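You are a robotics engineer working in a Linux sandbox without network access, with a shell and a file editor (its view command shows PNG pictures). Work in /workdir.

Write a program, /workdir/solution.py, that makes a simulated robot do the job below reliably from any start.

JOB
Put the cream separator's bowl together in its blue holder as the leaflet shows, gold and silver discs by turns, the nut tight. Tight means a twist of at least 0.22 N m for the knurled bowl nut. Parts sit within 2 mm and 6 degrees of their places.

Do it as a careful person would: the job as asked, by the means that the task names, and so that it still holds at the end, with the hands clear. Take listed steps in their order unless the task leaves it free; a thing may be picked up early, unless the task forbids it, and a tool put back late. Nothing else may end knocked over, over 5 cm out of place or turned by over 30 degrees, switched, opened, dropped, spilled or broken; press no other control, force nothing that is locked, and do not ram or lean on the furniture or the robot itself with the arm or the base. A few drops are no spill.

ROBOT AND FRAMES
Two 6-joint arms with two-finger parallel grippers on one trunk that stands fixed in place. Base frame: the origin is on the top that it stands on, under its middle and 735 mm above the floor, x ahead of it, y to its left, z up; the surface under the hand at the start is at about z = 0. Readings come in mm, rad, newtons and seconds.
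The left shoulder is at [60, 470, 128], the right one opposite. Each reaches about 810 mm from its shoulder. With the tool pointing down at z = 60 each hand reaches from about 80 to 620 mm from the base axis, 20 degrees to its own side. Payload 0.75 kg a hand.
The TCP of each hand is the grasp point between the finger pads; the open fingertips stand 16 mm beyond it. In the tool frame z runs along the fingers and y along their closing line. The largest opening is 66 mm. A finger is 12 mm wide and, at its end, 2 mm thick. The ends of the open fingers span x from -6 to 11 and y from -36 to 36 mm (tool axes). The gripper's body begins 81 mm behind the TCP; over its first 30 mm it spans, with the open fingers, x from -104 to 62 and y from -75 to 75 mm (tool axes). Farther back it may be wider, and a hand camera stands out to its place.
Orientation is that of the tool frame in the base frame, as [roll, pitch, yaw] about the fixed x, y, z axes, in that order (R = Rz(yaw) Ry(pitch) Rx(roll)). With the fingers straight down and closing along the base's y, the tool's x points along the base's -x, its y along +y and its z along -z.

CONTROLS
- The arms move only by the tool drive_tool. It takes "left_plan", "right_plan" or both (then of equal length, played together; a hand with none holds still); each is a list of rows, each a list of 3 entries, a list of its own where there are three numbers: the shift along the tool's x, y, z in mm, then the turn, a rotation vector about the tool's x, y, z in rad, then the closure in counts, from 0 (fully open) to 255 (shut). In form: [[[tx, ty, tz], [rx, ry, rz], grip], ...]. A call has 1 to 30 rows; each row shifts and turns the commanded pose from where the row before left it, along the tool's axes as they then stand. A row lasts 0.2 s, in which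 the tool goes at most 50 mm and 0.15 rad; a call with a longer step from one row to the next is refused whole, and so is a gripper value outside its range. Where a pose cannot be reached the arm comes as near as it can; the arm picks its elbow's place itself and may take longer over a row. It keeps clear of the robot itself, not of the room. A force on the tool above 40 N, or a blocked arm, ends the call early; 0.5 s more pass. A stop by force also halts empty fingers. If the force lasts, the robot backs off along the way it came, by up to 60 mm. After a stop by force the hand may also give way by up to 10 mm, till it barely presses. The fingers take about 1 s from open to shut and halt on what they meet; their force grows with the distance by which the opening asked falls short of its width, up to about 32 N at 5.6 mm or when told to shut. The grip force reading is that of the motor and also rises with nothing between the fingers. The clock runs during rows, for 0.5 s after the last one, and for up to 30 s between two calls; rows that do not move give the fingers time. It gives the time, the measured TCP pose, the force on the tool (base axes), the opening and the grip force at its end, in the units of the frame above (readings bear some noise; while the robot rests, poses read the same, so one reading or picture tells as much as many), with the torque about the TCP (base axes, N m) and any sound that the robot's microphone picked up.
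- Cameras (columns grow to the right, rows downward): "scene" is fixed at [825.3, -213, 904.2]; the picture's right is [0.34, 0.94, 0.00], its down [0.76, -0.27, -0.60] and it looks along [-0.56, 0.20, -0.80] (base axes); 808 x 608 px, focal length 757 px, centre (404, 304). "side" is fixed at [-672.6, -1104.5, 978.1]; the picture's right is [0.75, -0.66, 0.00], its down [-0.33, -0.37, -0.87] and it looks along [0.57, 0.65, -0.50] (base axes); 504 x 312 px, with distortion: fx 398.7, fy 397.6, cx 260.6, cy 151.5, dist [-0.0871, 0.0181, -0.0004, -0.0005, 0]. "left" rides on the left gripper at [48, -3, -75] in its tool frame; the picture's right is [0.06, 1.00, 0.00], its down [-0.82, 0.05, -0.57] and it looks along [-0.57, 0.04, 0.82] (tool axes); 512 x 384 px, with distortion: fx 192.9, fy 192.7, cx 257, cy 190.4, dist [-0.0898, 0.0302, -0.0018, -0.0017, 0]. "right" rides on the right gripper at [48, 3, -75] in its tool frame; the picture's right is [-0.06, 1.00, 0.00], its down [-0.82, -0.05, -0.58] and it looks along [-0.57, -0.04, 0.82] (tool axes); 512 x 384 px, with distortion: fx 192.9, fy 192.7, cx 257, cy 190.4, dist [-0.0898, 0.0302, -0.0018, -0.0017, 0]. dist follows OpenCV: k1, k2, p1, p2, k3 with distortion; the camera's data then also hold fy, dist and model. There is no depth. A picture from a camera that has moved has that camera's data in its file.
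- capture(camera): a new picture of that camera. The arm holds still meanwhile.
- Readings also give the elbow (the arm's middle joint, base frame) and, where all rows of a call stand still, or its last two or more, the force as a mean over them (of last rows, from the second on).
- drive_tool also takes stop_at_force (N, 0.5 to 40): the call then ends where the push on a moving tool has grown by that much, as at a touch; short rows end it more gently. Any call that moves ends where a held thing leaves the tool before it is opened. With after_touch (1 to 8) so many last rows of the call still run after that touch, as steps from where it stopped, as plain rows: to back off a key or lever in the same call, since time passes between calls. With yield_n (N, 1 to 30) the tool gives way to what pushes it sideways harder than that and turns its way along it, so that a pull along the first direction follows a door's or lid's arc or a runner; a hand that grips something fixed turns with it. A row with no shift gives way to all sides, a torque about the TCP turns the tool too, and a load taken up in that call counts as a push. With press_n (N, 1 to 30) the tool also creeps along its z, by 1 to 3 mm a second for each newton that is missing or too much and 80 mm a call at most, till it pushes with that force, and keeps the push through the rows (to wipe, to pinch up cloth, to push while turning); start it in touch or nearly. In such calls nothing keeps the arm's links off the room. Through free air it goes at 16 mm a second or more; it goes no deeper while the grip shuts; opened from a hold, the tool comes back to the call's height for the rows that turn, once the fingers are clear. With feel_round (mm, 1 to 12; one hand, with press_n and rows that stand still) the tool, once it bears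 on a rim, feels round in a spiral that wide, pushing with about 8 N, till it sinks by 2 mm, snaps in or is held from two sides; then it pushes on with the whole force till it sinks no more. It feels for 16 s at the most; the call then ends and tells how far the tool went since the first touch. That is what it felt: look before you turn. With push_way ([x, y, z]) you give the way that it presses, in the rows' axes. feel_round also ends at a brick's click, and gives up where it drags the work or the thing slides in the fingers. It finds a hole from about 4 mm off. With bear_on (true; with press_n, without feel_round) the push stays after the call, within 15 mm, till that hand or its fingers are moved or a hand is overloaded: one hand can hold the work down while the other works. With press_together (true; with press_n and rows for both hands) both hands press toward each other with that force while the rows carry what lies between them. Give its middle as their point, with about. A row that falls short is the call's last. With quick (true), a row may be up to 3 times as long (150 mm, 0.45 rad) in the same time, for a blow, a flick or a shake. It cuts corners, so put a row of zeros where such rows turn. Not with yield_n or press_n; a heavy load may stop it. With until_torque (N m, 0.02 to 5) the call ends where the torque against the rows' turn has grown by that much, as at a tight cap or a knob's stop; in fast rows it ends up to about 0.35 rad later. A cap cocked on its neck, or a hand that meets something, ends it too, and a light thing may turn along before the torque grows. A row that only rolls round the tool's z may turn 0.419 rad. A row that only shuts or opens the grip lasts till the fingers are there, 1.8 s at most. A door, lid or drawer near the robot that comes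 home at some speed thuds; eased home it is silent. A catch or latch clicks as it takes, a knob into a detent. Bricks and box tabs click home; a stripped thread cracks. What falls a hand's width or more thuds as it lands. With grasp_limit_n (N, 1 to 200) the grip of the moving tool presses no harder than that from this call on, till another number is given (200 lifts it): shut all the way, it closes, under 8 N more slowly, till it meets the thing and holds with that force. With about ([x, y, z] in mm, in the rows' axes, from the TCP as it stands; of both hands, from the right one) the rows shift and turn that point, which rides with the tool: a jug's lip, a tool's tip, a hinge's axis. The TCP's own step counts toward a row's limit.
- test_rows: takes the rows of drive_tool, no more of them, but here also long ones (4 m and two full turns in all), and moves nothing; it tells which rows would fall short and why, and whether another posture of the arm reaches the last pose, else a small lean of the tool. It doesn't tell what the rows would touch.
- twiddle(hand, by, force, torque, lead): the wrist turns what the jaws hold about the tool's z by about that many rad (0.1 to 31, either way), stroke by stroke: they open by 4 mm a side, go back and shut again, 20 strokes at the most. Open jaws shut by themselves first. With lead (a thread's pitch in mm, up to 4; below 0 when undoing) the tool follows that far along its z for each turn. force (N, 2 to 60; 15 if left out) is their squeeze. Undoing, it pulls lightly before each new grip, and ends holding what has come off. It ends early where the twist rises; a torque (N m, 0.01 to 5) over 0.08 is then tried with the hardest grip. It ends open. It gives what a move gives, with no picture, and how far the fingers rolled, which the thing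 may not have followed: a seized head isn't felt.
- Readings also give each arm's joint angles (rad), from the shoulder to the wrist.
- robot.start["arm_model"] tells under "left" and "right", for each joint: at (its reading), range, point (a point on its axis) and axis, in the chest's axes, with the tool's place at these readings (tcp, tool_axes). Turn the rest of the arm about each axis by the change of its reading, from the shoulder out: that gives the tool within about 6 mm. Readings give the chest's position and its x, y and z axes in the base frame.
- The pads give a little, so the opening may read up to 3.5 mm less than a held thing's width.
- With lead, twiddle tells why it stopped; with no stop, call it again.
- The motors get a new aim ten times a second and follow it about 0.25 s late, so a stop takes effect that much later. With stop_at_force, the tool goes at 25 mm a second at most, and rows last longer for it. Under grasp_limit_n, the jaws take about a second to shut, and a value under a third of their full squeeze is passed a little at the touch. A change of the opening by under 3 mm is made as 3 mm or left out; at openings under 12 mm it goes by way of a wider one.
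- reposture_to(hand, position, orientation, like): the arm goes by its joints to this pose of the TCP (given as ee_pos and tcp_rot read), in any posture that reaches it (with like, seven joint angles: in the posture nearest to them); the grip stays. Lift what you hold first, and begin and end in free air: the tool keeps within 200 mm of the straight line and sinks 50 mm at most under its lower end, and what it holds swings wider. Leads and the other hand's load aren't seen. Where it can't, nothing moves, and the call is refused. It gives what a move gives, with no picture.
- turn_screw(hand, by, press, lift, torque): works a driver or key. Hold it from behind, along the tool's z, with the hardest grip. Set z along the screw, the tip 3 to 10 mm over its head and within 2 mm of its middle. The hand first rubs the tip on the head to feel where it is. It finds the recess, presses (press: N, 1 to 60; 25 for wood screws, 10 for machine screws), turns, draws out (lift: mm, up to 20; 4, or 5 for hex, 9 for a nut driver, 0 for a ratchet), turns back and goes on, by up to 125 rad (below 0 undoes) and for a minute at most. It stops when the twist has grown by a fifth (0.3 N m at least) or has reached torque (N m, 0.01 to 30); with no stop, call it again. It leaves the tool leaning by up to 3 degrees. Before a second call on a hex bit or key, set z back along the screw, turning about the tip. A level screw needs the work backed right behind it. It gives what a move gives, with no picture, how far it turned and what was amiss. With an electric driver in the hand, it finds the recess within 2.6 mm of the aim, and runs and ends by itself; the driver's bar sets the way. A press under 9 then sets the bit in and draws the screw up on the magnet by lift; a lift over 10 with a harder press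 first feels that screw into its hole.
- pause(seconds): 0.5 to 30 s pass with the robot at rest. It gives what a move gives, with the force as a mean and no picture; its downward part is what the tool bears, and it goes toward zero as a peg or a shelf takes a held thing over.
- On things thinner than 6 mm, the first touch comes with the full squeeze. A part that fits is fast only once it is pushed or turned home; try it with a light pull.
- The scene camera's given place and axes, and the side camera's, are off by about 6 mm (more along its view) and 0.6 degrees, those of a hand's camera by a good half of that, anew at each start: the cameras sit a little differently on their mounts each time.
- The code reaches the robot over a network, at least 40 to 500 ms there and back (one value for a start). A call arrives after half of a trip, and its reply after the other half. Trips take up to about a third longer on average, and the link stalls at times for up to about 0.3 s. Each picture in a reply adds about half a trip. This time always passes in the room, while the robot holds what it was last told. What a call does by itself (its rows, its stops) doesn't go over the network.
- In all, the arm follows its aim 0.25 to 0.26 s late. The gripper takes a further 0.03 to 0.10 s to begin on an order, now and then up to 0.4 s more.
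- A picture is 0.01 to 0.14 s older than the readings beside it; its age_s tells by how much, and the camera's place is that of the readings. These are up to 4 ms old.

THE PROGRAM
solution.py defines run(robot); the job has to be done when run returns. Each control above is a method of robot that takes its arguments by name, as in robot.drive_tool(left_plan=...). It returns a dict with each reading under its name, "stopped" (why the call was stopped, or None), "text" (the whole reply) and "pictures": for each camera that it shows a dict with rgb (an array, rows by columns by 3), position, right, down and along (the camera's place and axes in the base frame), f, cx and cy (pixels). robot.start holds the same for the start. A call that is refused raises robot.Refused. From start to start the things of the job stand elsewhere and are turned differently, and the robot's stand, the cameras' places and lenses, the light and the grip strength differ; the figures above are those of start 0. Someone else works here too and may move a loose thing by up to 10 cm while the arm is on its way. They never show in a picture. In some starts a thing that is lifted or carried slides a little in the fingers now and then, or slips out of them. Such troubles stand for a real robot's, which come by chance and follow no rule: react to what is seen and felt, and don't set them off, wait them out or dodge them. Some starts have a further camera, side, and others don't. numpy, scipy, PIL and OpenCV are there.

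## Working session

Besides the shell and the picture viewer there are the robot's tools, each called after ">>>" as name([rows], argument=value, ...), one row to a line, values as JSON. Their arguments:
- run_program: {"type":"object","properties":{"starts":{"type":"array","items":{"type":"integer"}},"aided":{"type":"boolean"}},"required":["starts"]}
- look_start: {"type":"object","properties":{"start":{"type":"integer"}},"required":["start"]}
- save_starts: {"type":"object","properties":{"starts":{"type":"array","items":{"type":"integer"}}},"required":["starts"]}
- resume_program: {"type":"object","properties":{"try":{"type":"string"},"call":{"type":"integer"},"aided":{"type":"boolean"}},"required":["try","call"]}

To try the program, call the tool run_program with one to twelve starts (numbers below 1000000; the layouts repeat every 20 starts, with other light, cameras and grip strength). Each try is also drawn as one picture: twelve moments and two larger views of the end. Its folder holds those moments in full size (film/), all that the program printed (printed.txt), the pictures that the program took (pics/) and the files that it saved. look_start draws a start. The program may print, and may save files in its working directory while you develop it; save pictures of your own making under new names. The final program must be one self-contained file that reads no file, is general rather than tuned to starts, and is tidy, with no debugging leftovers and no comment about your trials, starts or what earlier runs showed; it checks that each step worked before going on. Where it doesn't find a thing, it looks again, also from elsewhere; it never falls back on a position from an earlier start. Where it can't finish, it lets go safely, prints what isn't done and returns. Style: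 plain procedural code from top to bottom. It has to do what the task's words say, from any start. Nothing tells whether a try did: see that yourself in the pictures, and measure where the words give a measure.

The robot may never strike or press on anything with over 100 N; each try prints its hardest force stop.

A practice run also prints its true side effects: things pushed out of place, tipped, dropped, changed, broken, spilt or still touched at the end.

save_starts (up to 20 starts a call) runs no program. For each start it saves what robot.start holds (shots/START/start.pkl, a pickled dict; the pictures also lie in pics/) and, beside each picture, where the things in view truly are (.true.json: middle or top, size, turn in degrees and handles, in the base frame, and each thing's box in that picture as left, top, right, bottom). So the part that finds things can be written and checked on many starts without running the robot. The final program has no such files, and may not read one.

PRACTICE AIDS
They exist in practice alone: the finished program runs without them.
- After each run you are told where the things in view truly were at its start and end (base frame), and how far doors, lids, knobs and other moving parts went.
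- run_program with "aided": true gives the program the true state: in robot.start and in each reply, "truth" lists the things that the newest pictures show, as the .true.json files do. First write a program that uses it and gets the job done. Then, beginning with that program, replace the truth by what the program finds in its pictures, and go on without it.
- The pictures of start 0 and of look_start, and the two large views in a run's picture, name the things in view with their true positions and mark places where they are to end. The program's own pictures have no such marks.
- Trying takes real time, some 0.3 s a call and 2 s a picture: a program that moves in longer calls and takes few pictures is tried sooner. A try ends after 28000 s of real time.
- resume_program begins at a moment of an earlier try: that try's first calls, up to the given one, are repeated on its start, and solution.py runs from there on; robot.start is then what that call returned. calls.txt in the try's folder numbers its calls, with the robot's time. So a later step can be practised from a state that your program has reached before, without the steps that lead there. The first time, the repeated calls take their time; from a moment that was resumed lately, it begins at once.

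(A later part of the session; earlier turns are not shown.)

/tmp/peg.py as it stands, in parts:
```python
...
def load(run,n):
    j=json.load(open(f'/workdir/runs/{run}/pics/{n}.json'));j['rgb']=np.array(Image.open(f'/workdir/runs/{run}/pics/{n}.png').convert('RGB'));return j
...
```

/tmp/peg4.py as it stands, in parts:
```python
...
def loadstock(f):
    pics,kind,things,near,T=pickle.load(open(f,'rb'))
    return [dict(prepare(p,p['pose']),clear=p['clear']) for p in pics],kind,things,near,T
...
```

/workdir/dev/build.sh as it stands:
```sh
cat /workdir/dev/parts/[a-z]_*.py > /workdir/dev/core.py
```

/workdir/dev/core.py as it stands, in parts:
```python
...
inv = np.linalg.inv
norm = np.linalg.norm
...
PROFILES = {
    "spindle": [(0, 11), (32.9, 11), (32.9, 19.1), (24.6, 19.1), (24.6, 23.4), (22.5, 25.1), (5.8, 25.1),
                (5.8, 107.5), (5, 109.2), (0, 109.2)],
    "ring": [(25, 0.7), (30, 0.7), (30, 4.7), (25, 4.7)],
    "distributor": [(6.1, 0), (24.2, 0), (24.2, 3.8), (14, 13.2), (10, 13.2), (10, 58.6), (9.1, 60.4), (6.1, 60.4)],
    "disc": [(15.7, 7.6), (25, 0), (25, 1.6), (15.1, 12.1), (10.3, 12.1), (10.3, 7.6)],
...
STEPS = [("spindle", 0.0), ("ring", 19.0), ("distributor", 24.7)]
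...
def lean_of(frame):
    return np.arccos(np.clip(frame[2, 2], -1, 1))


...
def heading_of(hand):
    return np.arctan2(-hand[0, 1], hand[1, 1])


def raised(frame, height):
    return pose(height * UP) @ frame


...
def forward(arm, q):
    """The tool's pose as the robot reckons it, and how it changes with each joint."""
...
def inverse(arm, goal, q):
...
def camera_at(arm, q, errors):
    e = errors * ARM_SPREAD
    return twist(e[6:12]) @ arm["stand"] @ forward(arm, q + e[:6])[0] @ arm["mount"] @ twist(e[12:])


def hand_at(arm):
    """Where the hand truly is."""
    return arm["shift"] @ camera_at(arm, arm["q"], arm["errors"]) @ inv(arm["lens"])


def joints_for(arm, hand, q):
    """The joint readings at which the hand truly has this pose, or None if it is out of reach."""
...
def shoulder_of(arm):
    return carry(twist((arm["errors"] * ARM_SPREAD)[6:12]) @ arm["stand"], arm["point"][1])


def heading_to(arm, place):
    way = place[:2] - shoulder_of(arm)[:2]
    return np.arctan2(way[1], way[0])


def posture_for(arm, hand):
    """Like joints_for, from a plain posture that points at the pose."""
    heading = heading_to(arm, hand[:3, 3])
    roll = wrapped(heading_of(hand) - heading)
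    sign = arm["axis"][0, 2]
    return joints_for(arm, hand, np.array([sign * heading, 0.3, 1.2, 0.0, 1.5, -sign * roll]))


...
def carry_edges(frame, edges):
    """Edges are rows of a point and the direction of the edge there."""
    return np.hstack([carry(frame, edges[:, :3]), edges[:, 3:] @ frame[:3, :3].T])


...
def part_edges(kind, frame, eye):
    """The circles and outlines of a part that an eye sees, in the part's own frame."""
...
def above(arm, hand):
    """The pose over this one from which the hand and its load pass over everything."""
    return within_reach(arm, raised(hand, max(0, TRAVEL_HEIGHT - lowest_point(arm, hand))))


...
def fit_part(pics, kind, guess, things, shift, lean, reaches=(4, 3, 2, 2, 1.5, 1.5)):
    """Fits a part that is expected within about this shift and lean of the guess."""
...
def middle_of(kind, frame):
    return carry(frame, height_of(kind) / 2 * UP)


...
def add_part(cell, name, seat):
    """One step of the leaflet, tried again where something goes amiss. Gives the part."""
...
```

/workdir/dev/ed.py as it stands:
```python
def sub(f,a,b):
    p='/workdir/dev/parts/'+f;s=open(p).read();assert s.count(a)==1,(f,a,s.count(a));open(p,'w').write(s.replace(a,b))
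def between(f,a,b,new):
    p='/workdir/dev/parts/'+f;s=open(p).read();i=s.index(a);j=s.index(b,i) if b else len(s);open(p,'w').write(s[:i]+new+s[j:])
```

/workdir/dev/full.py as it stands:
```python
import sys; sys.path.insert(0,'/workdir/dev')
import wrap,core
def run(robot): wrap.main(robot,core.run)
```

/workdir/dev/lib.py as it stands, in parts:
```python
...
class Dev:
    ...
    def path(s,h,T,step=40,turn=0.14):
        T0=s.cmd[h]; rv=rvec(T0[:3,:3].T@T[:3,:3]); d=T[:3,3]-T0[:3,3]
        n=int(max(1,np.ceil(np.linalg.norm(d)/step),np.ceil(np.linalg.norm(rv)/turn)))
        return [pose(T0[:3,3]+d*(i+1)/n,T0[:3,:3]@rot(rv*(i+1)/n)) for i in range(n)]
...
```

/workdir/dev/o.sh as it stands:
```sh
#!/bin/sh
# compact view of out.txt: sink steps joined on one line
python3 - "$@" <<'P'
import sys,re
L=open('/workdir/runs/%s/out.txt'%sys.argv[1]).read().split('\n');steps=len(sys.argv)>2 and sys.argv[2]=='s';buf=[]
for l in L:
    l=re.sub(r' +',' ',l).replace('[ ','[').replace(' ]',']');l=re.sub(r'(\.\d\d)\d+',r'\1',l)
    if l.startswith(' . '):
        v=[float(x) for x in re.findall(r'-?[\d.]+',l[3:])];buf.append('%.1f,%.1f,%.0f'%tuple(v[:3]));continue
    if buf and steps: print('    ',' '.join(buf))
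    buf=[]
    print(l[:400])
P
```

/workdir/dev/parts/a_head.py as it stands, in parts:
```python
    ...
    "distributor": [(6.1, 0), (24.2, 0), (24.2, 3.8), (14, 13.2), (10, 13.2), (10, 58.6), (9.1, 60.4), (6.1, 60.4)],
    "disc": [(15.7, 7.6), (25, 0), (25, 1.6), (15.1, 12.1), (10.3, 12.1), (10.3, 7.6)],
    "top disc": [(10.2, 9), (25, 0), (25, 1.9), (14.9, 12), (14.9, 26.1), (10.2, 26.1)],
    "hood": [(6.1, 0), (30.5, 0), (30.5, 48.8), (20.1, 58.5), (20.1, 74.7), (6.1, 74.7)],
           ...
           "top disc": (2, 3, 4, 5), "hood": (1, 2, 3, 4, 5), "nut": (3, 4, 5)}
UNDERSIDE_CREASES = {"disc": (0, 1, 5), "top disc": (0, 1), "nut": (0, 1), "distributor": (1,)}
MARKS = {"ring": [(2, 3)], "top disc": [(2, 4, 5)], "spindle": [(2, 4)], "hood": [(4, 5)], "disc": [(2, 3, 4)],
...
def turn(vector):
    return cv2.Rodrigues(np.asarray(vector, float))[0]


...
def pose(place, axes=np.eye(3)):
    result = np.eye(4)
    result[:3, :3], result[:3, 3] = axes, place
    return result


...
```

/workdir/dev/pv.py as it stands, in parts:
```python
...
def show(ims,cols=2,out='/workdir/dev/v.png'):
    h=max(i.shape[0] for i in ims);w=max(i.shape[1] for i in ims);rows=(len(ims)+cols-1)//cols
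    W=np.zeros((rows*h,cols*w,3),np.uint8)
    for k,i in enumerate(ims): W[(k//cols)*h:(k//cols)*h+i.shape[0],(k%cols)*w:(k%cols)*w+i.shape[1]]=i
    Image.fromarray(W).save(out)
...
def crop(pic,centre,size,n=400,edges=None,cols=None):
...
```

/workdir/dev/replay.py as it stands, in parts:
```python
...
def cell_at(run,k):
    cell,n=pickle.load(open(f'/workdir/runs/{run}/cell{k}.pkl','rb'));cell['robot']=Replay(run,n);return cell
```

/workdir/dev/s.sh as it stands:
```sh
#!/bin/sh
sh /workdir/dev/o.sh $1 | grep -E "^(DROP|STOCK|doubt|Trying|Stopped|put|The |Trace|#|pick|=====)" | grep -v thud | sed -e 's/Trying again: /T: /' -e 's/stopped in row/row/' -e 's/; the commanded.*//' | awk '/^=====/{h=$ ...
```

>>> resume_program(try="041_start162", call=495)

```text
start 162: the program ran to its end; ended at 1332 s after 200 calls; force stops 0; side effects: none; picture: runs/043_start162/film.png
truly, at the start (base frame, mm): bowl spindle middle [360.0, -206.0, 64.0], turned 96.0 degrees; sealing ring middle [415.0, -360.0, 22.0], turned -90.0 degrees; milk distributor middle [481.0, -519.0, 39.0], turned 5.0 degrees; pipped disc middle [340.0, 170.0, 32.0], turned -90.0 degrees; plain disc middle [250.0, 85.0, 32.0], turned -90.0 degrees; pipped disc middle [250.0, 255.0, 32.0], turned -90.0 degrees; plain disc middle [340.0, 85.0, 32.0], turned -90.0 degrees; pipped disc middle [430.0, 170.0, 32.0], turned -90.0 degrees; plain disc middle [340.0, 255.0, 32.0], turned -90.0 degrees; pipped disc middle [430.0, 85.0, 32.0], turned -90.0 degrees; plain disc middle [250.0, 170.0, 32.0], turned -90.0 degrees; necked top disc middle [430.0, 255.0, 39.0], turned -90.0 degrees; bowl hood middle [234.0, -229.0, 46.0], turned -34.0 degrees; knurled bowl nut middle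 [269.0, -353.0, 18.0], turned 145.0 degrees; separator bowl holder middle [335.0, -85.0, 24.0], turned -90.0 degrees; separator parts board middle [345.0, -85.0, 20.0], turned -90.0 degrees
truly, at the end (base frame, mm): bowl spindle middle [334.0, -85.0, 83.0], turned 90.0 degrees; sealing ring middle [334.0, -85.0, 50.0], turned -125.0 degrees; milk distributor middle [334.0, -85.0, 83.0], turned 72.0 degrees; pipped disc middle [335.0, -84.0, 73.0], turned -78.0 degrees; plain disc middle [335.0, -85.0, 77.0], turned -105.0 degrees; pipped disc middle [335.0, -85.0, 91.0], turned 71.0 degrees; plain disc middle [334.0, -85.0, 68.0], turned -108.0 degrees; pipped disc middle [334.0, -85.0, 82.0], turned -76.0 degrees; plain disc middle [334.0, -85.0, 95.0], turned -161.0 degrees; pipped disc middle [335.0, -85.0, 64.0], turned -109.0 degrees; plain disc middle [334.0, -84.0, 86.0], turned -106.0 degrees; necked top disc middle [430.0, 255.0, 39.0], turned -90.0 degrees; bowl hood middle [234.0, -229.0, 46.0], turned -34.0 degrees; knurled bowl nut middle [269.0, -353.0, 18.0], turned 145.0 degrees; separator bowl holder middle [335.0, -85.0, 24.0], turned -90.0 degrees; separator parts board middle [345.0, -85.0, 20.0], turned -90.0 degrees
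None calls 201 cpu 94
```

```bash
cd /workdir; sh dev/o.sh 043_start162 s | cut -c1-220 | head -70
```

```text
[('silver disc', [4.0, 337.0, 30.0], 0.78), ('gold disc', [-47.0, 348.0, 19.0], 0.54)] 14
[('top disc', [95.0, 337.0, 31.0], 0.01), ('hood', [-101.0, -144.0, 10.0], 0.0), ('silver disc', [4.0, 337.0, 30.0], 0.01), ('gold disc', [-47.0, 348.0, 19.0], 0.4), ('nut', [-66.0, -268.0, 9.0], 0.01)]
===== 9 gold disc # 44
Trying again: the gold disc is not where it was.
doubt gold disc [-47.31 349.09 16.21] 0.66
found gold disc [-46.46 349.3 17.03] 3.09 0.66
pick gold disc left -3.14 2.32 [-44.13 350.12 26.03] 3.14
     1.2,-3.1,-16 1.1,-3.1,-12 1.5,-2.0,-8 -0.7,-0.3,-4 0.3,-0.7,1
 shake [0. -0.1 0.] [4.6 11.12 -19.06] 57.7
 near [0.9 0.62 -0.47]
 at [0.28 -0.62 0.98]
 shake [-1.3 2.2 -1.] [0.86 3.38 -7.] 48.4
hold gold disc 0.67 [-0.31 -0.22 -0.37 -0. 0.01 -0.] 48.4
put [-113.57 401.6 42.6] 0.28 1.27 1.05
hold gold disc 0.66 [0. 0.32 0.65 0. -0.01 0.] 48.4
     -2.4,-1.6,-28 -2.0,-2.4,-25 -1.9,-3.0,-20 -1.4,-3.2,-16 -1.0,-2.7,-12 -0.6,-1.7,-8 -0.8,-2.2,-5 -0.6,-2.2,-0
 shake [0. -0.59 -1.61] [3.21 6.76 -21.72] 66.0
found gold disc [-117.19 403.87 16.37] 0.02 0.86
Trying again: the gold disc is not where it was.
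found gold disc [-72.05 376.95 16.] 0.03 0.93
pick gold disc left -1.37 0.48 [-70.22 377.71 12.06] 0.0
     -1.5,-1.9,-19 0.1,0.1,-15 0.4,0.1,-11 0.2,0.2,-7 -0.1,-0.1,-3 -0.7,1.3,-2
 shake [-2.39 0.3 -0.21] [0.96 19.36 8.12] 57.7
 near [1.67 1.92 1.76]
 shake [-1.4 -0.9 0.1] [-4.6 8.42 3.32] 66.0
pick gold disc left -1.37 0.48 [-70.2 377.7 11.95] 0.0
     -0.1,-0.7,-21 -0.1,-1.2,-17 -0.4,0.2,-14 0.2,0.1,-10 -0.4,0.1,-5 -0.7,1.0,-3 -0.8,1.1,-3
 shake [-1.59 -0.1 -0.11] [-5.22 22.54 12.39] 57.9
 near [2.12 1.03 1.68]
 at [0.77 1.3 -2.47]
 shake [-2.3 -0.1 -0.01] [-5.22 8.52 7.] 47.5
     -0.4,0.1,-18 -0.2,-0.3,-13 -0.5,-0.2,-9 -0.3,-0.5,-3 -0.5,-0.1,-3 -0.3,-0.8,1
 down 85.5 [-0.34 -0.8 1.42] 0.00
     -0.3,-0.1,-6 -0.2,-0.1,-4 0.0,-0.8,-1 0.0,-0.8,-1 -0.1,-0.7,-1 -0.4,0.3,-2 -0.7,0.7,-1 -0.7,0.3,1
 down 77.5 [-0.74 0.28 0.78] 0.00
     -0.3,0.1,-6 -0.6,0.4,-5 -0.6,0.0,-2 -0.7,0.3,-1 -0.8,0.3,-0
 down 68.5 [-0.78 0.33 -0.13] 0.00
     -0.6,0.4,-8 -0.6,0.3,-5 -0.9,0.6,-1 -1.1,0.9,0
 down 57.52 [-1.05 0.88 0.37] 0.01
 shake [-1.3 3.4 -2.31] [1.42 23.25 -5.26] 65.5
sits True gold disc [0.16 -0.1 0.65] 0.0 0.90
===== 10 silver disc # 164
pick silver disc left 0.0 0.48 [4.64 339.21 29.59] 0.02
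     -0.4,-2.0,-14 -0.5,-1.4,-11 -0.9,0.1,-7 -0.1,0.1,-3 -0.3,0.7,0
 shake [-1. 0.5 -0.8] [3.99 6.27 -2.81] 58.2
 near [-1.05 0.15 -0.6]
 at [0.67 0.15 1.01]
 shake [-0.2 0.69 -0.2] [0.84 1.62 -2.51] 49.1
hold silver disc 0.63 [-4.44 0.01 3.33 -0.01 0.25 0.01] 49.1
     -0.1,0.7,-23 -0.2,0.2,-18 -0.1,0.1,-12 0.1,0.5,-6 -0.2,0.3,0
 down 85.5 [-0.21 0.34 0.22] 0.01
     0.5,-0.2,-4 0.3,0.5,-4 -0.1,0.5,-2 0.0,-0.2,0
 down 77.5 [0.01 -0.18 0.39] 0.01
     -0.3,-0.4,-5 -0.2,-0.6,-3 -0.6,-0.4,-0
 down 68.5 [-0.63 -0.39 -0.04] 0.01
     -0.8,-0.1,-1 -1.1,-0.1,-0
 down 61.99 [-1.05 -0.06 -0.28] 0.01
 shake [-1.49 -0.6 -0.81] [-2.59 0.96 7.08] 65.8
sits True silver disc [0.55 -0.26 -0.31] 0.0 0.74
```

```bash
cd /workdir; cat > /tmp/r.py <<'E'
import sys; sys.path.insert(0,'/workdir/dev')
from pv import *
import core,replay,pickle
cell=replay.cell_at('043_start162',9)
rec=[];m=core.measure
def measure(cell,part,pics,shift):
    r=m(cell,part,pics,shift)
    if lean_of(part['frame'])>2.5: rec.append((pics,part['frame'].copy(),part['support']))
    return r
core.measure=measure
fh=core.fit_in_hand
def fit_in_hand(pic,hand,part,width,things):
    f,s=fh(pic,hand,part,width,things);rec.append(([pic],f,s))
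    if len(rec)>4: raise replay.End()
    return f,s
core.fit_in_hand=fit_in_hand
try: add_part(cell,'gold disc',STEPS[9][1])
except replay.End: pass
pickle.dump([([{k:v for k,v in p.items() if k!='maps'} for p in P],f,s) for P,f,s in rec],open('/tmp/inv.pkl','wb'))
ims=[]
for pics,f,s in rec:
    p=pics[-1];print(s,len(pics));ims.append(crop(p,middle_of('disc',f),32,500,[carry_edges(f,part_edges('disc',f,p['pose'][:3,3]))]))
show(ims,3)
E
python3 /tmp/r.py | grep -v "   \. "
```

```text
Trying again: the gold disc is not where it was.
doubt gold disc [-47.31 349.09  16.21] 0.6604762
found gold disc [-46.46 349.3   17.03] 3.094 0.66751873
pick gold disc left -3.142 2.32 [-44.13 350.12  26.03] 3.142
  shake [ 0.  -0.1  0. ] [  4.6   11.12 -19.06] 57.7
  near [ 0.9   0.62 -0.47]
  at [ 0.28 -0.62  0.98]
  shake [-1.3  2.2 -1. ] [ 0.86  3.38 -7.  ] 48.4
hold gold disc 0.6708861 [-0.31 -0.22 -0.37 -0.    0.01 -0.  ] 48.4
put [-113.57  401.6    42.6 ] 0.285 1.277 1.05
0.78867924 3
0.83522725 2
0.78571427 2
0.6708861 1
0.66503155 1
```

View /workdir/dev/v.png

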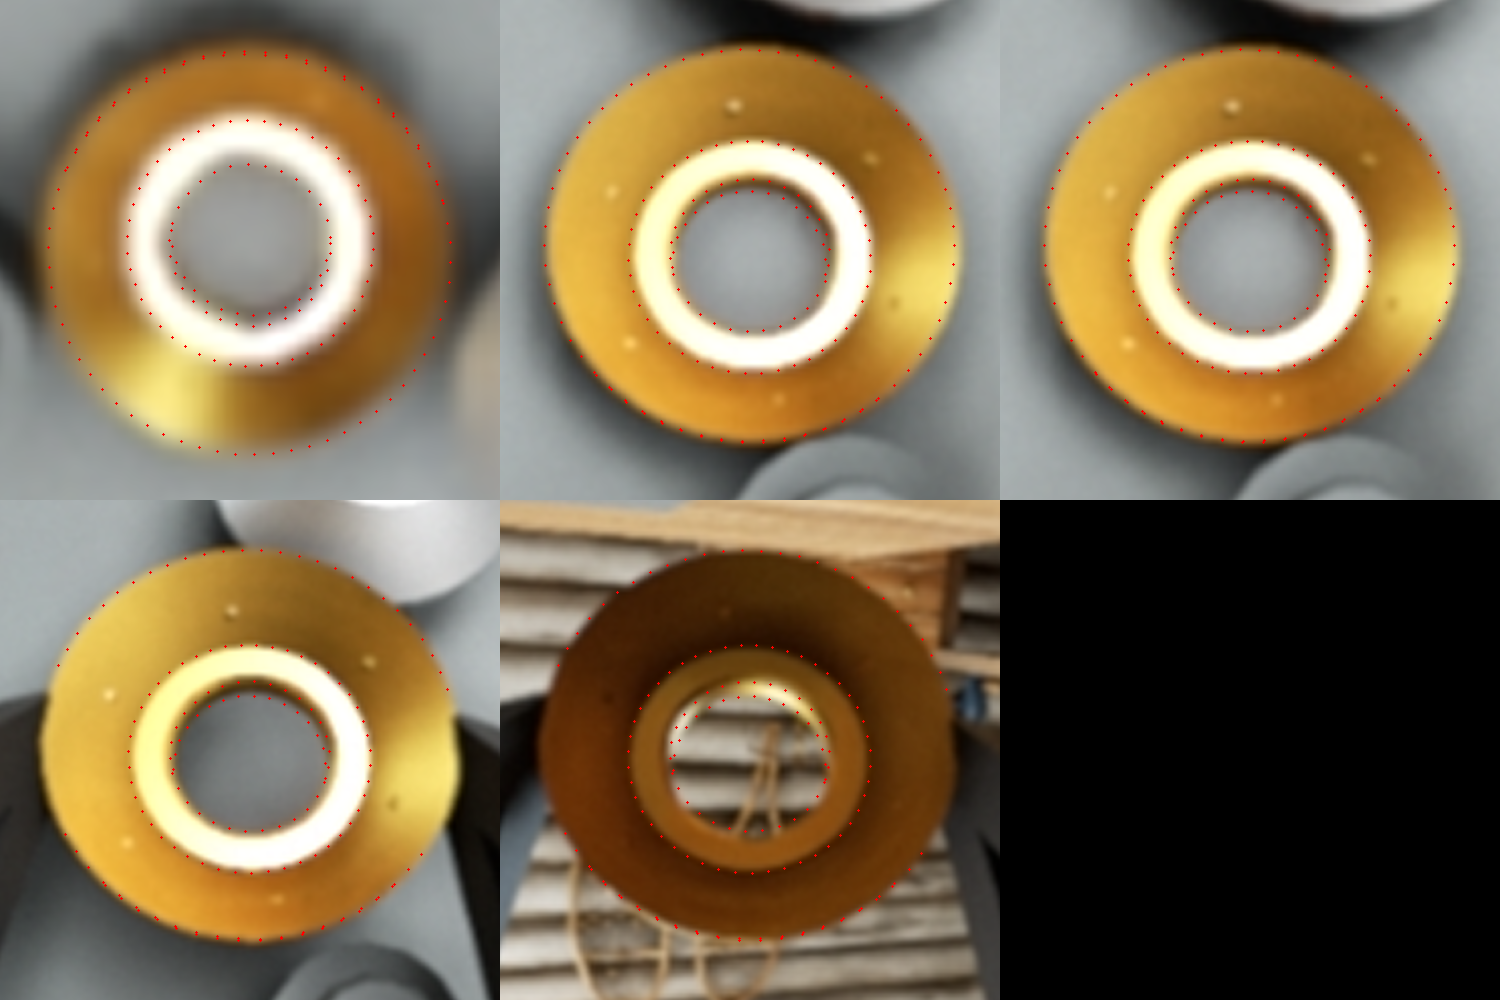

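```bash
cd /workdir; cat > /tmp/r2.py <<'E'
import sys; sys.path.insert(0,'/workdir/dev');sys.path.insert(0,'/tmp')
from pv import *
import pickle,core
from peg4 import loadstock
R=pickle.load(open('/tmp/inv.pkl','rb'))
R=[([dict(p,maps={}) for p in P],f) for P,f,s in R]
pics,*_=loadstock('/workdir/runs/030_start118/stock4.pkl');R.append((pics[:3],pose([55,314,21.1],turn([np.pi,0,0]))))
R=[R[k] for k in(0,2,3,4,5)];out=[]
for rf in(14.6,15.0,15.4):
  for zf in(7.6,8.6,9.6):
    for rb in(10.5,10.9,11.3):
        PROFILES['disc'][0]=(rf,zf);PROFILES['disc'][5]=(rb,zf)
        F=[fit_part(P,'disc',f,[],3.,.03) for P,f in R]
        out.append((round(float(np.mean([s for _,s in F])),3),rf,zf,rb,[round(float(s),2) for _,s in F],[round(float(f[2,3]),1) for f,_ in F]))
for o in sorted(out,reverse=True)[:10]: print(o)
E
python3 /tmp/r2.py
```

```text
(0.89, 15.4, 7.6, 10.9, [0.76, 0.95, 0.94, 0.88, 0.92], [23.3, 26.5, 49.9, 66.1, 21.2])
(0.878, 15.4, 8.6, 10.9, [0.77, 0.92, 0.9, 0.89, 0.91], [23.7, 26.7, 50.2, 66.1, 21.7])
(0.875, 15.0, 7.6, 10.9, [0.75, 0.94, 0.91, 0.86, 0.92], [23.7, 27.2, 50.6, 65.9, 21.3])
(0.858, 15.4, 7.6, 10.5, [0.76, 0.91, 0.86, 0.85, 0.92], [23.4, 26.7, 49.9, 66.1, 21.3])
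(0.855, 15.4, 8.6, 10.5, [0.78, 0.88, 0.84, 0.86, 0.91], [23.9, 26.8, 50.1, 66.0, 21.9])
(0.853, 15.4, 8.6, 11.3, [0.79, 0.92, 0.85, 0.81, 0.9], [23.7, 26.2, 49.8, 66.1, 21.4])
(0.85, 15.4, 7.6, 11.3, [0.77, 0.91, 0.89, 0.77, 0.92], [23.1, 26.2, 49.7, 66.1, 20.9])
(0.844, 15.0, 7.6, 10.5, [0.74, 0.9, 0.82, 0.86, 0.91], [23.9, 27.7, 50.7, 65.8, 21.5])
(0.843, 15.4, 9.6, 10.9, [0.78, 0.9, 0.81, 0.81, 0.91], [24.2, 26.7, 50.8, 66.0, 22.3])
(0.817, 15.4, 9.6, 11.3, [0.79, 0.88, 0.78, 0.73, 0.9], [24.2, 26.2, 49.8, 66.1, 22.0])
```

```bash
cd /workdir; cat > /tmp/e.py <<'E'
import sys; sys.path.insert(0,'/workdir/dev')
from ed import *
sub('a_head.py','''[(15.7, 7.6), (25, 0), (25, 1.6), (15.1, 12.1), (10.3, 12.1), (10.3, 7.6)]''','''[(15.4, 7.6), (25, 0), (25, 1.6), (15.1, 12.1), (10.3, 12.1), (10.9, 7.6)]''')
sub('a_head.py','''[(10.2, 9), (25, 0), (25, 1.9), (14.9, 12), (14.9, 26.1), (10.2, 26.1)]''','''[(15.4, 7.6), (25, 0), (25, 1.9), (14.9, 12), (14.9, 26.1), (10.2, 26.1), (10.9, 7.6)]''')
sub('a_head.py','"top disc": (0, 1), "nut"','"top disc": (0, 1, 6), "nut"')
E
python3 /tmp/e.py; sh dev/build.sh; cp dev/full.py solution.py
```

```text
(no output)
```

>>> run_program(starts=[165,167,169])

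```text
start 165: the program ran to its end; ended at 621 s after 322 calls; force stops 0; side effects: none; picture: runs/044_start165/film.png
truly, at the start (base frame, mm): bowl spindle middle [461.0, -156.0, 64.0], turned 102.0 degrees; sealing ring middle [415.0, -360.0, 22.0], turned -90.0 degrees; milk distributor middle [455.0, -437.0, 39.0], turned 125.0 degrees; pipped disc middle [340.0, 170.0, 32.0], turned -90.0 degrees; plain disc middle [250.0, 85.0, 32.0], turned -90.0 degrees; pipped disc middle [250.0, 255.0, 32.0], turned -90.0 degrees; plain disc middle [340.0, 85.0, 32.0], turned -90.0 degrees; pipped disc middle [430.0, 170.0, 32.0], turned -90.0 degrees; plain disc middle [340.0, 255.0, 32.0], turned -90.0 degrees; pipped disc middle [430.0, 85.0, 32.0], turned -90.0 degrees; plain disc middle [250.0, 170.0, 32.0], turned -90.0 degrees; necked top disc middle [430.0, 255.0, 39.0], turned -90.0 degrees; bowl hood middle [293.0, -238.0, 46.0], turned -56.0 degrees; knurled bowl nut middle [272.0, -420.0, 18.0], turned -143.0 degrees; separator bowl holder middle [335.0, -85.0, 24.0], turned -90.0 degrees; separator parts board middle [345.0, -85.0, 20.0], turned -90.0 degrees
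truly, at the end (base frame, mm): bowl spindle middle [335.0, -85.0, 83.0], turned 180.0 degrees; sealing ring middle [335.0, -85.0, 50.0], turned -127.0 degrees; milk distributor middle [335.0, -85.0, 83.0], turned 179.0 degrees; pipped disc middle [340.0, 170.0, 32.0], turned -90.0 degrees; plain disc middle [250.0, 85.0, 32.0], turned -90.0 degrees; pipped disc middle [250.0, 255.0, 32.0], turned -90.0 degrees; plain disc middle [334.0, -85.0, 69.0], turned -126.0 degrees; pipped disc middle [430.0, 170.0, 32.0], turned -90.0 degrees; plain disc middle [340.0, 255.0, 32.0], turned -90.0 degrees; pipped disc middle [334.0, -85.0, 64.0], turned -109.0 degrees; plain disc middle [250.0, 170.0, 32.0], turned -90.0 degrees; necked top disc middle [430.0, 255.0, 39.0], turned -90.0 degrees; bowl hood middle [293.0, -238.0, 46.0], turned -56.0 degrees; knurled bowl nut middle [272.0, -420.0, 18.0], turned -143.0 degrees; separator bowl holder middle [335.0, -85.0, 24.0], turned -90.0 degrees; separator parts board middle [345.0, -85.0, 20.0], turned -90.0 degrees
None calls 323 cpu 107

start 167: the program ran to its end; ended at 1590 s after 912 calls; force stops 0; side effects: none; picture: runs/044_start167/film.png
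truly, at the start (base frame, mm): bowl spindle middle [415.0, -255.0, 64.0], turned -90.0 degrees; sealing ring middle [415.0, -360.0, 22.0], turned -90.0 degrees; milk distributor middle [317.0, -309.0, 39.0], turned 142.0 degrees; pipped disc middle [340.0, 170.0, 32.0], turned -90.0 degrees; plain disc middle [250.0, 85.0, 32.0], turned -90.0 degrees; pipped disc middle [250.0, 255.0, 32.0], turned -90.0 degrees; plain disc middle [340.0, 85.0, 32.0], turned -90.0 degrees; pipped disc middle [430.0, 170.0, 32.0], turned -90.0 degrees; plain disc middle [340.0, 255.0, 32.0], turned -90.0 degrees; pipped disc middle [430.0, 85.0, 32.0], turned -90.0 degrees; plain disc middle [250.0, 170.0, 32.0], turned -90.0 degrees; necked top disc middle [430.0, 255.0, 39.0], turned -90.0 degrees; bowl hood middle [175.0, -241.0, 43.0], turned -26.0 degrees; knurled bowl nut middle [289.0, -430.0, 18.0], turned -64.0 degrees; separator bowl holder middle [335.0, -85.0, 24.0], turned -90.0 degrees; separator parts board middle [345.0, -85.0, 20.0], turned -90.0 degrees
truly, at the end (base frame, mm): bowl spindle middle [335.0, -85.0, 83.0], turned -92.0 degrees; sealing ring middle [335.0, -85.0, 49.0], turned -133.0 degrees; milk distributor middle [334.0, -85.0, 83.0], turned 140.0 degrees; pipped disc middle [335.0, -86.0, 73.0], turned -76.0 degrees; plain disc middle [335.0, -86.0, 77.0], turned -136.0 degrees; pipped disc middle [334.0, -85.0, 91.0], turned -142.0 degrees; plain disc middle [334.0, -86.0, 68.0], turned -104.0 degrees; pipped disc middle [335.0, -85.0, 82.0], turned -176.0 degrees; plain disc middle [334.0, -85.0, 95.0], turned -163.0 degrees; pipped disc middle [334.0, -86.0, 64.0], turned -109.0 degrees; plain disc middle [335.0, -85.0, 86.0], turned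 -68.0 degrees; necked top disc middle [334.0, -85.0, 107.0], turned -163.0 degrees; bowl hood middle [334.0, -85.0, 89.0], turned -50.0 degrees; knurled bowl nut middle [335.0, -85.0, 135.0], turned 171.0 degrees; separator bowl holder middle [335.0, -85.0, 24.0], turned -90.0 degrees; separator parts board middle [345.0, -85.0, 20.0], turned -90.0 degrees
None calls 913 cpu 107

start 169: the program ran to its end; ended at 1293 s after 805 calls; force stops 0; side effects: none; picture: runs/044_start169/film.png
truly, at the start (base frame, mm): bowl spindle middle [441.0, -112.0, 64.0], turned -79.0 degrees; sealing ring middle [415.0, -360.0, 22.0], turned -90.0 degrees; milk distributor middle [319.0, -394.0, 39.0], turned 75.0 degrees; pipped disc middle [340.0, 170.0, 32.0], turned -90.0 degrees; plain disc middle [250.0, 85.0, 32.0], turned -90.0 degrees; pipped disc middle [250.0, 255.0, 32.0], turned -90.0 degrees; plain disc middle [340.0, 85.0, 32.0], turned -90.0 degrees; pipped disc middle [430.0, 170.0, 32.0], turned -90.0 degrees; plain disc middle [340.0, 255.0, 32.0], turned -90.0 degrees; pipped disc middle [430.0, 85.0, 32.0], turned -90.0 degrees; plain disc middle [250.0, 170.0, 32.0], turned -90.0 degrees; necked top disc middle [430.0, 255.0, 39.0], turned -90.0 degrees; bowl hood middle [207.0, -210.0, 46.0], turned 31.0 degrees; knurled bowl nut middle [220.0, -295.0, 18.0], turned 74.0 degrees; separator bowl holder middle [335.0, -85.0, 24.0], turned -90.0 degrees; separator parts board middle [345.0, -85.0, 20.0], turned -90.0 degrees
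truly, at the end (base frame, mm): bowl spindle middle [335.0, -85.0, 83.0], turned -92.0 degrees; sealing ring middle [336.0, -84.0, 49.0], turned -130.0 degrees; milk distributor middle [335.0, -85.0, 83.0], turned 112.0 degrees; pipped disc middle [335.0, -85.0, 73.0], turned -77.0 degrees; plain disc middle [335.0, -85.0, 77.0], turned -106.0 degrees; pipped disc middle [335.0, -84.0, 91.0], turned -82.0 degrees; plain disc middle [335.0, -85.0, 68.0], turned -83.0 degrees; pipped disc middle [335.0, -84.0, 82.0], turned -99.0 degrees; plain disc middle [335.0, -84.0, 95.0], turned -162.0 degrees; pipped disc middle [335.0, -85.0, 64.0], turned -113.0 degrees; plain disc middle [335.0, -84.0, 86.0], turned -68.0 degrees; necked top disc middle [335.0, -84.0, 107.0], turned -100.0 degrees; bowl hood middle [335.0, -86.0, 89.0], turned 23.0 degrees; knurled bowl nut middle [335.0, -85.0, 135.0], turned -32.0 degrees; separator bowl holder middle [335.0, -85.0, 24.0], turned -90.0 degrees; separator parts board middle [345.0, -85.0, 20.0], turned -90.0 degrees
None calls 806 cpu 109
```

```bash
cd /workdir; for s in 165 167 169; do echo "#### $s"; head -2 runs/044_start$s/out.txt | cut -c1-400; sh dev/s.sh 044_start$s; done; sh dev/o.sh 044_start165 s | tail -30 | cut -c1-250
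```

```text
#### 165
[('spindle', [125.0, -71.0, 9.0], 0.75), ('hood', [-42.0, -153.0, 9.0], 0.76)] 14
===== 0 spindle # 42
===== 4 silver disc # 227
pick silver disc right 1.17 0.4 [5.46 170.18 25.68] 0.0
T: the silver disc could not be reached.
pick silver disc right 0.78 0.48 [5.13 169.9 25.57] 0.0
pick silver disc right 0.78 0.48 [5.13 169.9 25.39] 0.0
T: the silver disc could not be reached.
pick silver disc right 1.57 0.48 [5.54 170.08 25.6] 0.0
===== 5 gold disc # 322
T: the right hand has no way to its goal.
T: the right hand has no way to its goal.
T: the right hand has no way to its goal.
T: the right hand has no way to its goal.
T: the right hand has no way to its goal.
T: the right hand has no way to its goal.
T: the right hand has no way to its goal.
Stopped: the gold disc could not be set on. Not done: set the gold disc on, set the silver disc on, set the gold disc on, set the silver disc on, set the gold disc on, se
The right hand is not clear: the right hand has no way to its goal.
#### 167
[('hood', [-153.0, -155.0, 7.0], 0.6), ('nut', [-46.0, -346.0, 9.0], 0.73)] 14
===== 0 spindle # 42
===== 2 distributor # 133
pick ring right 1.57 0.0 [80.08 -275.34 19.09] 0.0
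T: the distributor is not where it was.
pick distributor right 0.78 0.0 [0.34 -132.34 9.43] 0.0
===== 3 gold disc # 191
pick gold disc left -0.78 0.48 [95.08 170.3 25.67] 0.0
#233 STOPPED row 4 (left hand): the held thing left the tool
T: the gold disc is not on its seat.
pick gold disc right 0.78 0.0 [3.82 2.45 101.46] 0.62
===== 6 silver disc # 392
pick silver disc right 1.17 0.24 [-84.9 169.78 26.11] 0.0
T: the silver disc could not be reached.
pick silver disc right 1.76 0.24 [-84.69 169.65 26.2] 0.0
===== 7 gold disc # 469
pick gold disc left 0.0 0.48 [95.54 255.06 25.29] 0.0
T: the gold disc did not go on.
T: the gold disc has slid in the fingers.
put [-109.11 0.92 30.3] 0.23 0.84 0.0
pick gold disc right 2.35 0.0 [-100.03 2.78 9.25] 0.0
===== 13 nut # 811
pick nut right 0.98 0.0 [-46.21 -345.25 9.23] 0.0
T: the nut has slid in the fingers.
===== 14 tighten # 852
#895 STOPPED row 26 (right hand): the torque grew by the amount asked
The bowl is together, and its nut has taken 0.35 N m.
#### 169
[('spindle', [106.0, -27.0, 9.0], 0.75), ('hood', [-128.0, -125.0, 10.0], 0.76), ('distributor', [-16.0, -309.0, 9.0], 0.79)] 14
===== 0 spindle # 42
===== 4 silver disc # 234
pick silver disc right 1.17 0.32 [4.84 169.97 25.92] 0.0
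T: the silver disc could not be reached.
pick silver disc right 0.78 0.4 [4.95 170.03 25.65] 0.0
===== 8 silver disc # 438
pick silver disc right 1.17 0.56 [-85.37 254.93 25.76] 0.0
T: the silver disc could not be reached.
pick silver disc left -1.57 0.48 [-84.88 255.29 26.27] 0.0
===== 13 nut # 684
pick nut right 0.78 0.0 [-115.27 -210.14 9.18] 0.0
T: the nut has slid in the fingers.
===== 14 tighten # 727
#780 STOPPED row 25 (right hand): the torque grew by the amount asked
The bowl is together, and its nut has taken 0.36 N m.
Trying again: the silver disc could not be reached.
found silver disc [5. 169.95 31.74] 0.01 0.85
pick silver disc right 1.57 0.48 [5.54 170.08 25.6] 0.0
     1.8,3.2,-8 1.4,3.2,-2 1.3,2.7,1
 shake [0.1 0.4 -0.6] [6.2 5.39 -23.48] 58.1
 near [-2.56 -1.18 -0.03]
 at [1.21 2.27 1.13]
 shake [-0.8 1.1 -1.9] [2.06 -1.16 -3.88] 49.2
hold silver disc 0.81 [-5.33 -0.58 2.92 0. 0.57 -0.] 49.2
     1.1,1.2,-28 -1.1,0.6,-24 -0.1,0.6,-17 -0.0,0.2,-12 0.3,-0.3,-6 0.0,-1.2,-0
 down 85.5 [0. -1.22 -0.3] 0.00
     -1.4,0.5,-6 -1.3,1.0,-4 0.2,-0.5,-2 1.7,-0.9,0
 down 77.5 [1.72 -0.9 0.42] 0.01
     0.3,-0.7,-7 -0.1,-0.1,-4 -0.6,0.2,-1 -0.7,-0.0,1
 down 68.5 [-0.66 -0.04 0.56] 0.00
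     -0.5,0.8,-28 -1.6,0.4,-23 -0.6,0.4,-18 -0.1,0.5,-13 -0.5,0.0,-8 -0.2,0.0,-4 -0.2,-0.0,0
 down 35.17 [-0.21 -0.02 0.4] 0.01
 shake [-0.9 0.3 -0.2] [5.28 5.71 3.23] 65.9
sits True silver disc [0.15 0.83 -0.09] 0.0 0.63
===== 5 gold disc # 322
Trying again: the right hand has no way to its goal.
Trying again: the right hand has no way to its goal.
Trying again: the right hand has no way to its goal.
Trying again: the right hand has no way to its goal.
Trying again: the right hand has no way to its goal.
Trying again: the right hand has no way to its goal.
Trying again: the right hand has no way to its goal.
Stopped: the gold disc could not be set on. Not done: set the gold disc on, set the silver disc on, set the gold disc on, set the silver disc on, set the gold disc on, set the silver disc on, set the top disc on, set the hood on, set the nut on, tigh
The right hand is not clear: the right hand has no way to its goal.
```

```bash
cd /workdir; cat > /tmp/r.py <<'E'
import sys; sys.path.insert(0,'/workdir/dev')
from pv import *
import core,replay,pickle
cell=replay.cell_at('044_start165',5)
arm=cell['arms'][1];h=hand_at(arm)
print('q',arm['q'],'\nrange',arm['range'].T,'\nhand',h[:3,3],heading_of(h),np.arccos(-h[2,2]),heading_to(arm,h[:3,3]),norm((h[:3,3]-shoulder_of(arm))[:2]))
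a=above(arm,h);print('above',a[:3,3]);print(posture_for(arm,a))
for z in range(0,80,8): print(z,inverse(arm,forward(arm,arm['q'])[0]+raised(np.eye(4),z)-np.eye(4),arm['q']),joints_for(arm,raised(h,z),arm['q']) is not None)
print(arm['axis'])
E
python3 /tmp/r.py; for s in 165 167 169; do sh dev/o.sh 044_start$s s | grep -B7 "could not be reached" | cut -c1-200; done
```

```text
q [ 1.    0.12  2.29  0.1  -0.3  -0.09] 
range [[-3.05 -1.82  0.03 -3.05 -1.83 -3.05]
 [ 3.05  1.22  3.11  3.05  2.2   3.05]] 
hand [-6.92 -8.55 92.11] 0.926032540979358 1.0270517461968969 0.9599775456160722 463.46914978194866
above [ -6.92  -8.55 169.51]
[ 1.   -0.06  2.19 -1.8   0.05  1.81]
0 [ 1.    0.12  2.29  0.1  -0.3  -0.09] True
8 [ 1.    0.1   2.29  0.11 -0.27 -0.1 ] True
16 [ 1.    0.08  2.28  0.13 -0.24 -0.11] True
24 [ 1.    0.06  2.27  0.14 -0.21 -0.13] True
32 [ 1.    0.04  2.26  0.17 -0.18 -0.16] True
40 [ 1.    0.02  2.25  0.2  -0.15 -0.19] True
48 [ 1.   -0.    2.24  0.24 -0.13 -0.23] True
56 [ 1.   -0.02  2.23  0.32 -0.1  -0.31] True
64 [ 1.   -0.04  2.22  0.45 -0.07 -0.44] True
72 [ 1.   -0.05  2.2   0.72 -0.05 -0.71] True
[[ 0.    0.    1.  ]
 [-0.78  0.63  0.  ]
 [-0.78  0.63  0.  ]
 [ 0.63  0.78  0.04]
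 [-0.78  0.63 -0.  ]
 [-0.01 -0.02 -1.  ]]
pick silver disc right 1.17 0.4 [5.46 170.21 25.64] 0.0
     2.1,5.4,-6 1.6,4.4,-3 1.4,2.9,0
 shake [-0.9 -0.6 -0.3] [5.37 8.92 -6.54] 58.1
 near [-3.94 -0.88 1.12]
 shake [-0.3 0.2 0.1] [1.04 2.96 -2.35] 65.9
pick silver disc right 1.17 0.4 [5.46 170.18 25.68] 0.0
     -1.9,-0.5,-24 -1.3,1.0,-20 -1.2,-0.1,-20 0.5,0.4,-17 0.8,0.5,-15 -0.2,0.2,-14
Trying again: the silver disc could not be reached.
--
pick silver disc right 0.78 0.48 [5.13 169.9 25.57] 0.0
     1.2,3.6,-6 1.3,3.8,0
 shake [0.4 -0.3 -3.] [-4.57 1.13 -16.1] 58.1
 near [-4.66 2.23 -1.57]
 shake [0.8 1.8 0.] [-0.92 -3.35 -7.] 65.9
pick silver disc right 0.78 0.48 [5.13 169.9 25.39] 0.0
     -0.2,-1.2,-25 -0.4,-1.0,-23 -0.1,-0.2,-19 -0.0,0.2,-16 -0.2,0.5,-14
Trying again: the silver disc could not be reached.
pick silver disc right 1.17 0.24 [-85. 169.81 26.03] 0.0
     -1.2,0.8,-12 0.4,-0.3,-8 0.6,-0.6,-5 -2.4,0.3,-2 1.6,1.0,3
 shake [-0.8 -0.8 -2.6] [4.85 -4.61 2.9] 57.7
 near [-3.72 -1.55 -5.28]
 shake [0.1 0.2 -2.] [1.99 -5.99 1.85] 65.7
pick silver disc right 1.17 0.24 [-84.9 169.78 26.11] 0.0
     -1.2,0.1,-22 -1.1,-0.4,-20 -0.7,-0.5,-18 0.3,-0.2,-15 -0.1,-0.2,-13 -0.1,-1.4,-13
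Trying again: the silver disc could not be reached.
pick silver disc right 1.17 0.32 [4.85 170. 25.76] 0.0
     0.7,2.2,-10 -0.5,0.4,-7 -0.8,-0.0,-4 -0.9,-0.2,-1 -0.8,0.1,1
 shake [-1.2 -0.7 -3.5] [6.39 0.36 -0.45] 56.9
 near [-2.11 -0.11 -3.67]
 shake [0. -0.2 -0.9] [1.69 0. -7.] 65.9
pick silver disc right 1.17 0.32 [4.84 169.97 25.92] 0.0
     -0.1,0.2,-22 -0.3,-0.1,-20 -0.7,-0.7,-20 -0.5,-0.2,-16 -0.8,-0.7,-14
Trying again: the silver disc could not be reached.
--
pick silver disc right 1.17 0.56 [-85.35 254.85 25.68] 0.0
     -4.0,2.7,-7 0.1,2.2,0
 shake [-0. 0.4 -3.8] [7.99 -1.97 -13.79] 58.3
 near [-3.63 0.54 -2.83]
 shake [0.8 0.8 -1.5] [2.24 -7.29 -4.03] 65.9
pick silver disc right 1.17 0.56 [-85.37 254.93 25.76] 0.0
     -0.8,0.2,-24 -0.9,-0.7,-25 -0.4,-1.0,-23
Trying again: the silver disc could not be reached.
```

```bash
cd /workdir; cat > /tmp/r.py <<'E'
import sys; sys.path.insert(0,'/workdir/dev')
from pv import *
import core,replay,pickle
core.note=lambda *a:None
run,k=sys.argv[1],int(sys.argv[2])
cell=replay.cell_at(run,k);d=core.drive;e=core.ease
def drive(cell,arm,path,pace):
    q0=arm['q'];l0=arm['lag'];h0=hand_at(arm)[:3,3];d(cell,arm,path,pace)
    g=(arm['shift']@camera_at(arm,path[-1],arm['errors'])@inv(arm['lens']))[:3,3]
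    print('drive',arm['name'],'dq',((path[-1]-q0)*1e3)[[0,1,2,4]].round(),'lag0',(l0*1e3)[[0,1,2,4]].round(),'qerr',((arm['q']-path[-1])*1e3)[[0,1,2,4]].round(),'move',(g-h0).round(),'err',(hand_at(arm)[:3,3]-g).round(1),'push',arm['push'])
def ease(cell,arm,shift,pace=4.):
    q0=arm['q'];h0=hand_at(arm)[:3,3];e(cell,arm,shift,pace)
    print('   ease',shift.round(1),'made',(hand_at(arm)[:3,3]-h0).round(1),'dq',((arm['q']-q0)*1e3)[[0,1,2,4]].round(),'lag',(arm['lag']*1e3)[[0,1,2,4]].round(),arm['push'])
core.drive=drive;core.ease=ease
def forget(*a): raise replay.End()
core.forget=forget
try: add_part(cell,*STEPS[k])
except replay.End: pass
print(cell['arms'][1]['q'])
E
python3 /tmp/r.py 044_start165 4; python3 /tmp/r.py 044_start169 8
```

```text
drive left dq [ -864. -1009.   772.   753.] lag0 [  1. -10.  -7.   2.] qerr [-24. -10.   3.  -6.] move [-35. 489. 130.] err [-0.2 -0.   1.5] push 1.3
drive right dq [  869.  1154. -1038.  -506.] lag0 [ 5.  3. -1.  2.] qerr [ 2.  4. 18.  1.] move [  47.  498. -136.] err [-1.2 -4.5 -9.3] push 2.8
drive right dq [ -2.  18.  15. -49.] lag0 [ 3.  6. -7. -2.] qerr [  0.  -0.  37. -19.] move [  1.   4. -13.] err [ -2.4  -4.9 -11.8] push 2.4
   ease [ 0.6  1.3 -4. ] made [ 0.4 -0.3 -5.6] dq [-1. 11. -3. -1.] lag [ -4.   9. -10.  -2.] -0.3
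   ease [ 0.3  1.5 -4. ] made [ 0.5  1.  -3.3] dq [ 1.  9. -6. -1.] lag [  6.  11. -10.  -5.] 1.1
   ease [ 0.1  1.1 -2.7] made [ 0.1  1.5 -2.8] dq [ 1.  9. -7. -2.] lag [ 5.  9. -7. -6.] 0.4
drive right dq [ -2. -39. -40.  47.] lag0 [ 0.  1.  0. -2.] qerr [  0.  16. -14.  14.] move [ 3.  3. 35.] err [-0.4 -0.1 -5.7] push -4.7
drive right dq [ -0.  -6.  36. -46.] lag0 [ -6. -10.   7.  -2.] qerr [-1. -2. -8. -4.] move [ 0.  0. -6.] err [1.2 2.6 4.6] push -1.4
   ease [-0.8 -1.8 -4. ] made [ 0.6 -2.3 -3.5] dq [ -3.  -6.  22. -17.] lag [-2. -8.  8.  1.] -1.4
   ease [-1.4 -0.5 -4. ] made [-0.6 -1.5 -3.9] dq [  1.  -4.  20. -16.] lag [ 7. -5.  3.  3.] -2.7
   ease [-0.9  0.6 -4. ] made [-0.1  1.   0.2] dq [ 2. -1.  4. -9.] lag [7. 1. 5. 3.] -1.1
   ease [-0.8 -0.1 -4. ] made [-1.6 -0.4 -3.4] dq [  2.  -1.  14. -13.] lag [6. 4. 1. 4.] -0.5
   ease [ 0.2  0.1 -4. ] made [-0.4 -0.1 -2.2] dq [ 1.  0.  7. -8.] lag [ 5.  8. -1.  3.] -0.5
   ease [ 0.5  0.3 -4. ] made [ 1.1  0.3 -0.3] dq [-3. -1.  4. -9.] lag [-6. 14. -1.  2.] 0.6
[ 1.12  0.76  1.05 -0.03  0.91 -0.04]
drive left dq [-842. -897.  509. 1175.] lag0 [  1. -10.  -5.  -2.] qerr [-37. -20.  21. -28.] move [-42. 487. 120.] err [ 0.1  2.5 -1.4] push -2.0
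drive right dq [ 1058.  1214. -1099.  -674.] lag0 [ 7.  8. -7.  2.] qerr [ 2. 16. -4. 15.] move [ -32.  573. -134.] err [ 1.4 -2.8 -9.9] push 2.8
drive right dq [ -1.  16.  17. -47.] lag0 [ 5. -6.  7. -2.] qerr [-6. 13.  9. -9.] move [ -1.   4. -13.] err [  3.2  -2.5 -11.2] push 2.5
   ease [-2.2  2.2 -4. ] made [ 1.   0.3 -4.5] dq [-1.  8. -1. -6.] lag [ 9. -0. -9.  5.] 3.4
   ease [-3.   2.1 -4. ] made [-4.1  0.6 -7.4] dq [ 7. 11.  1. -3.] lag [  8.  -2. -14.   2.] 1.3
drive right dq [ -1. -53. -30.  61.] lag0 [ 1. -7.  1. -2.] qerr [ 1. 28. -0.  3.] move [-0.  0. 41.] err [ -2.9  -1.5 -18.9] push -4.2
drive right dq [ -1. -17.  21. -34.] lag0 [  0. -10.  -7.  -1.] qerr [-5. -3.  4. -1.] move [3. 2. 7.] err [ 3.2 -1.4  0.8] push -1.3
   ease [-2.2  1.2 -4. ] made [-2.2  1.5  0.4] dq [ 6. -1.  4. -9.] lag [10.  1.  1.  1.] -0.8
   ease [-0.4  0.  -4. ] made [0.1 0.9 0.6] dq [ 1.  2. -4. -0.] lag [ 9.  3. 12. -9.] 0.3
   ease [-0.6 -0.6 -4. ] made [-0.4  0.4 -2.4] dq [  0.  -1.  11. -16.] lag [10.  3. 15. -7.] 1.1
[ 1.28  0.82  0.96 -0.05  0.83  0.17]
```

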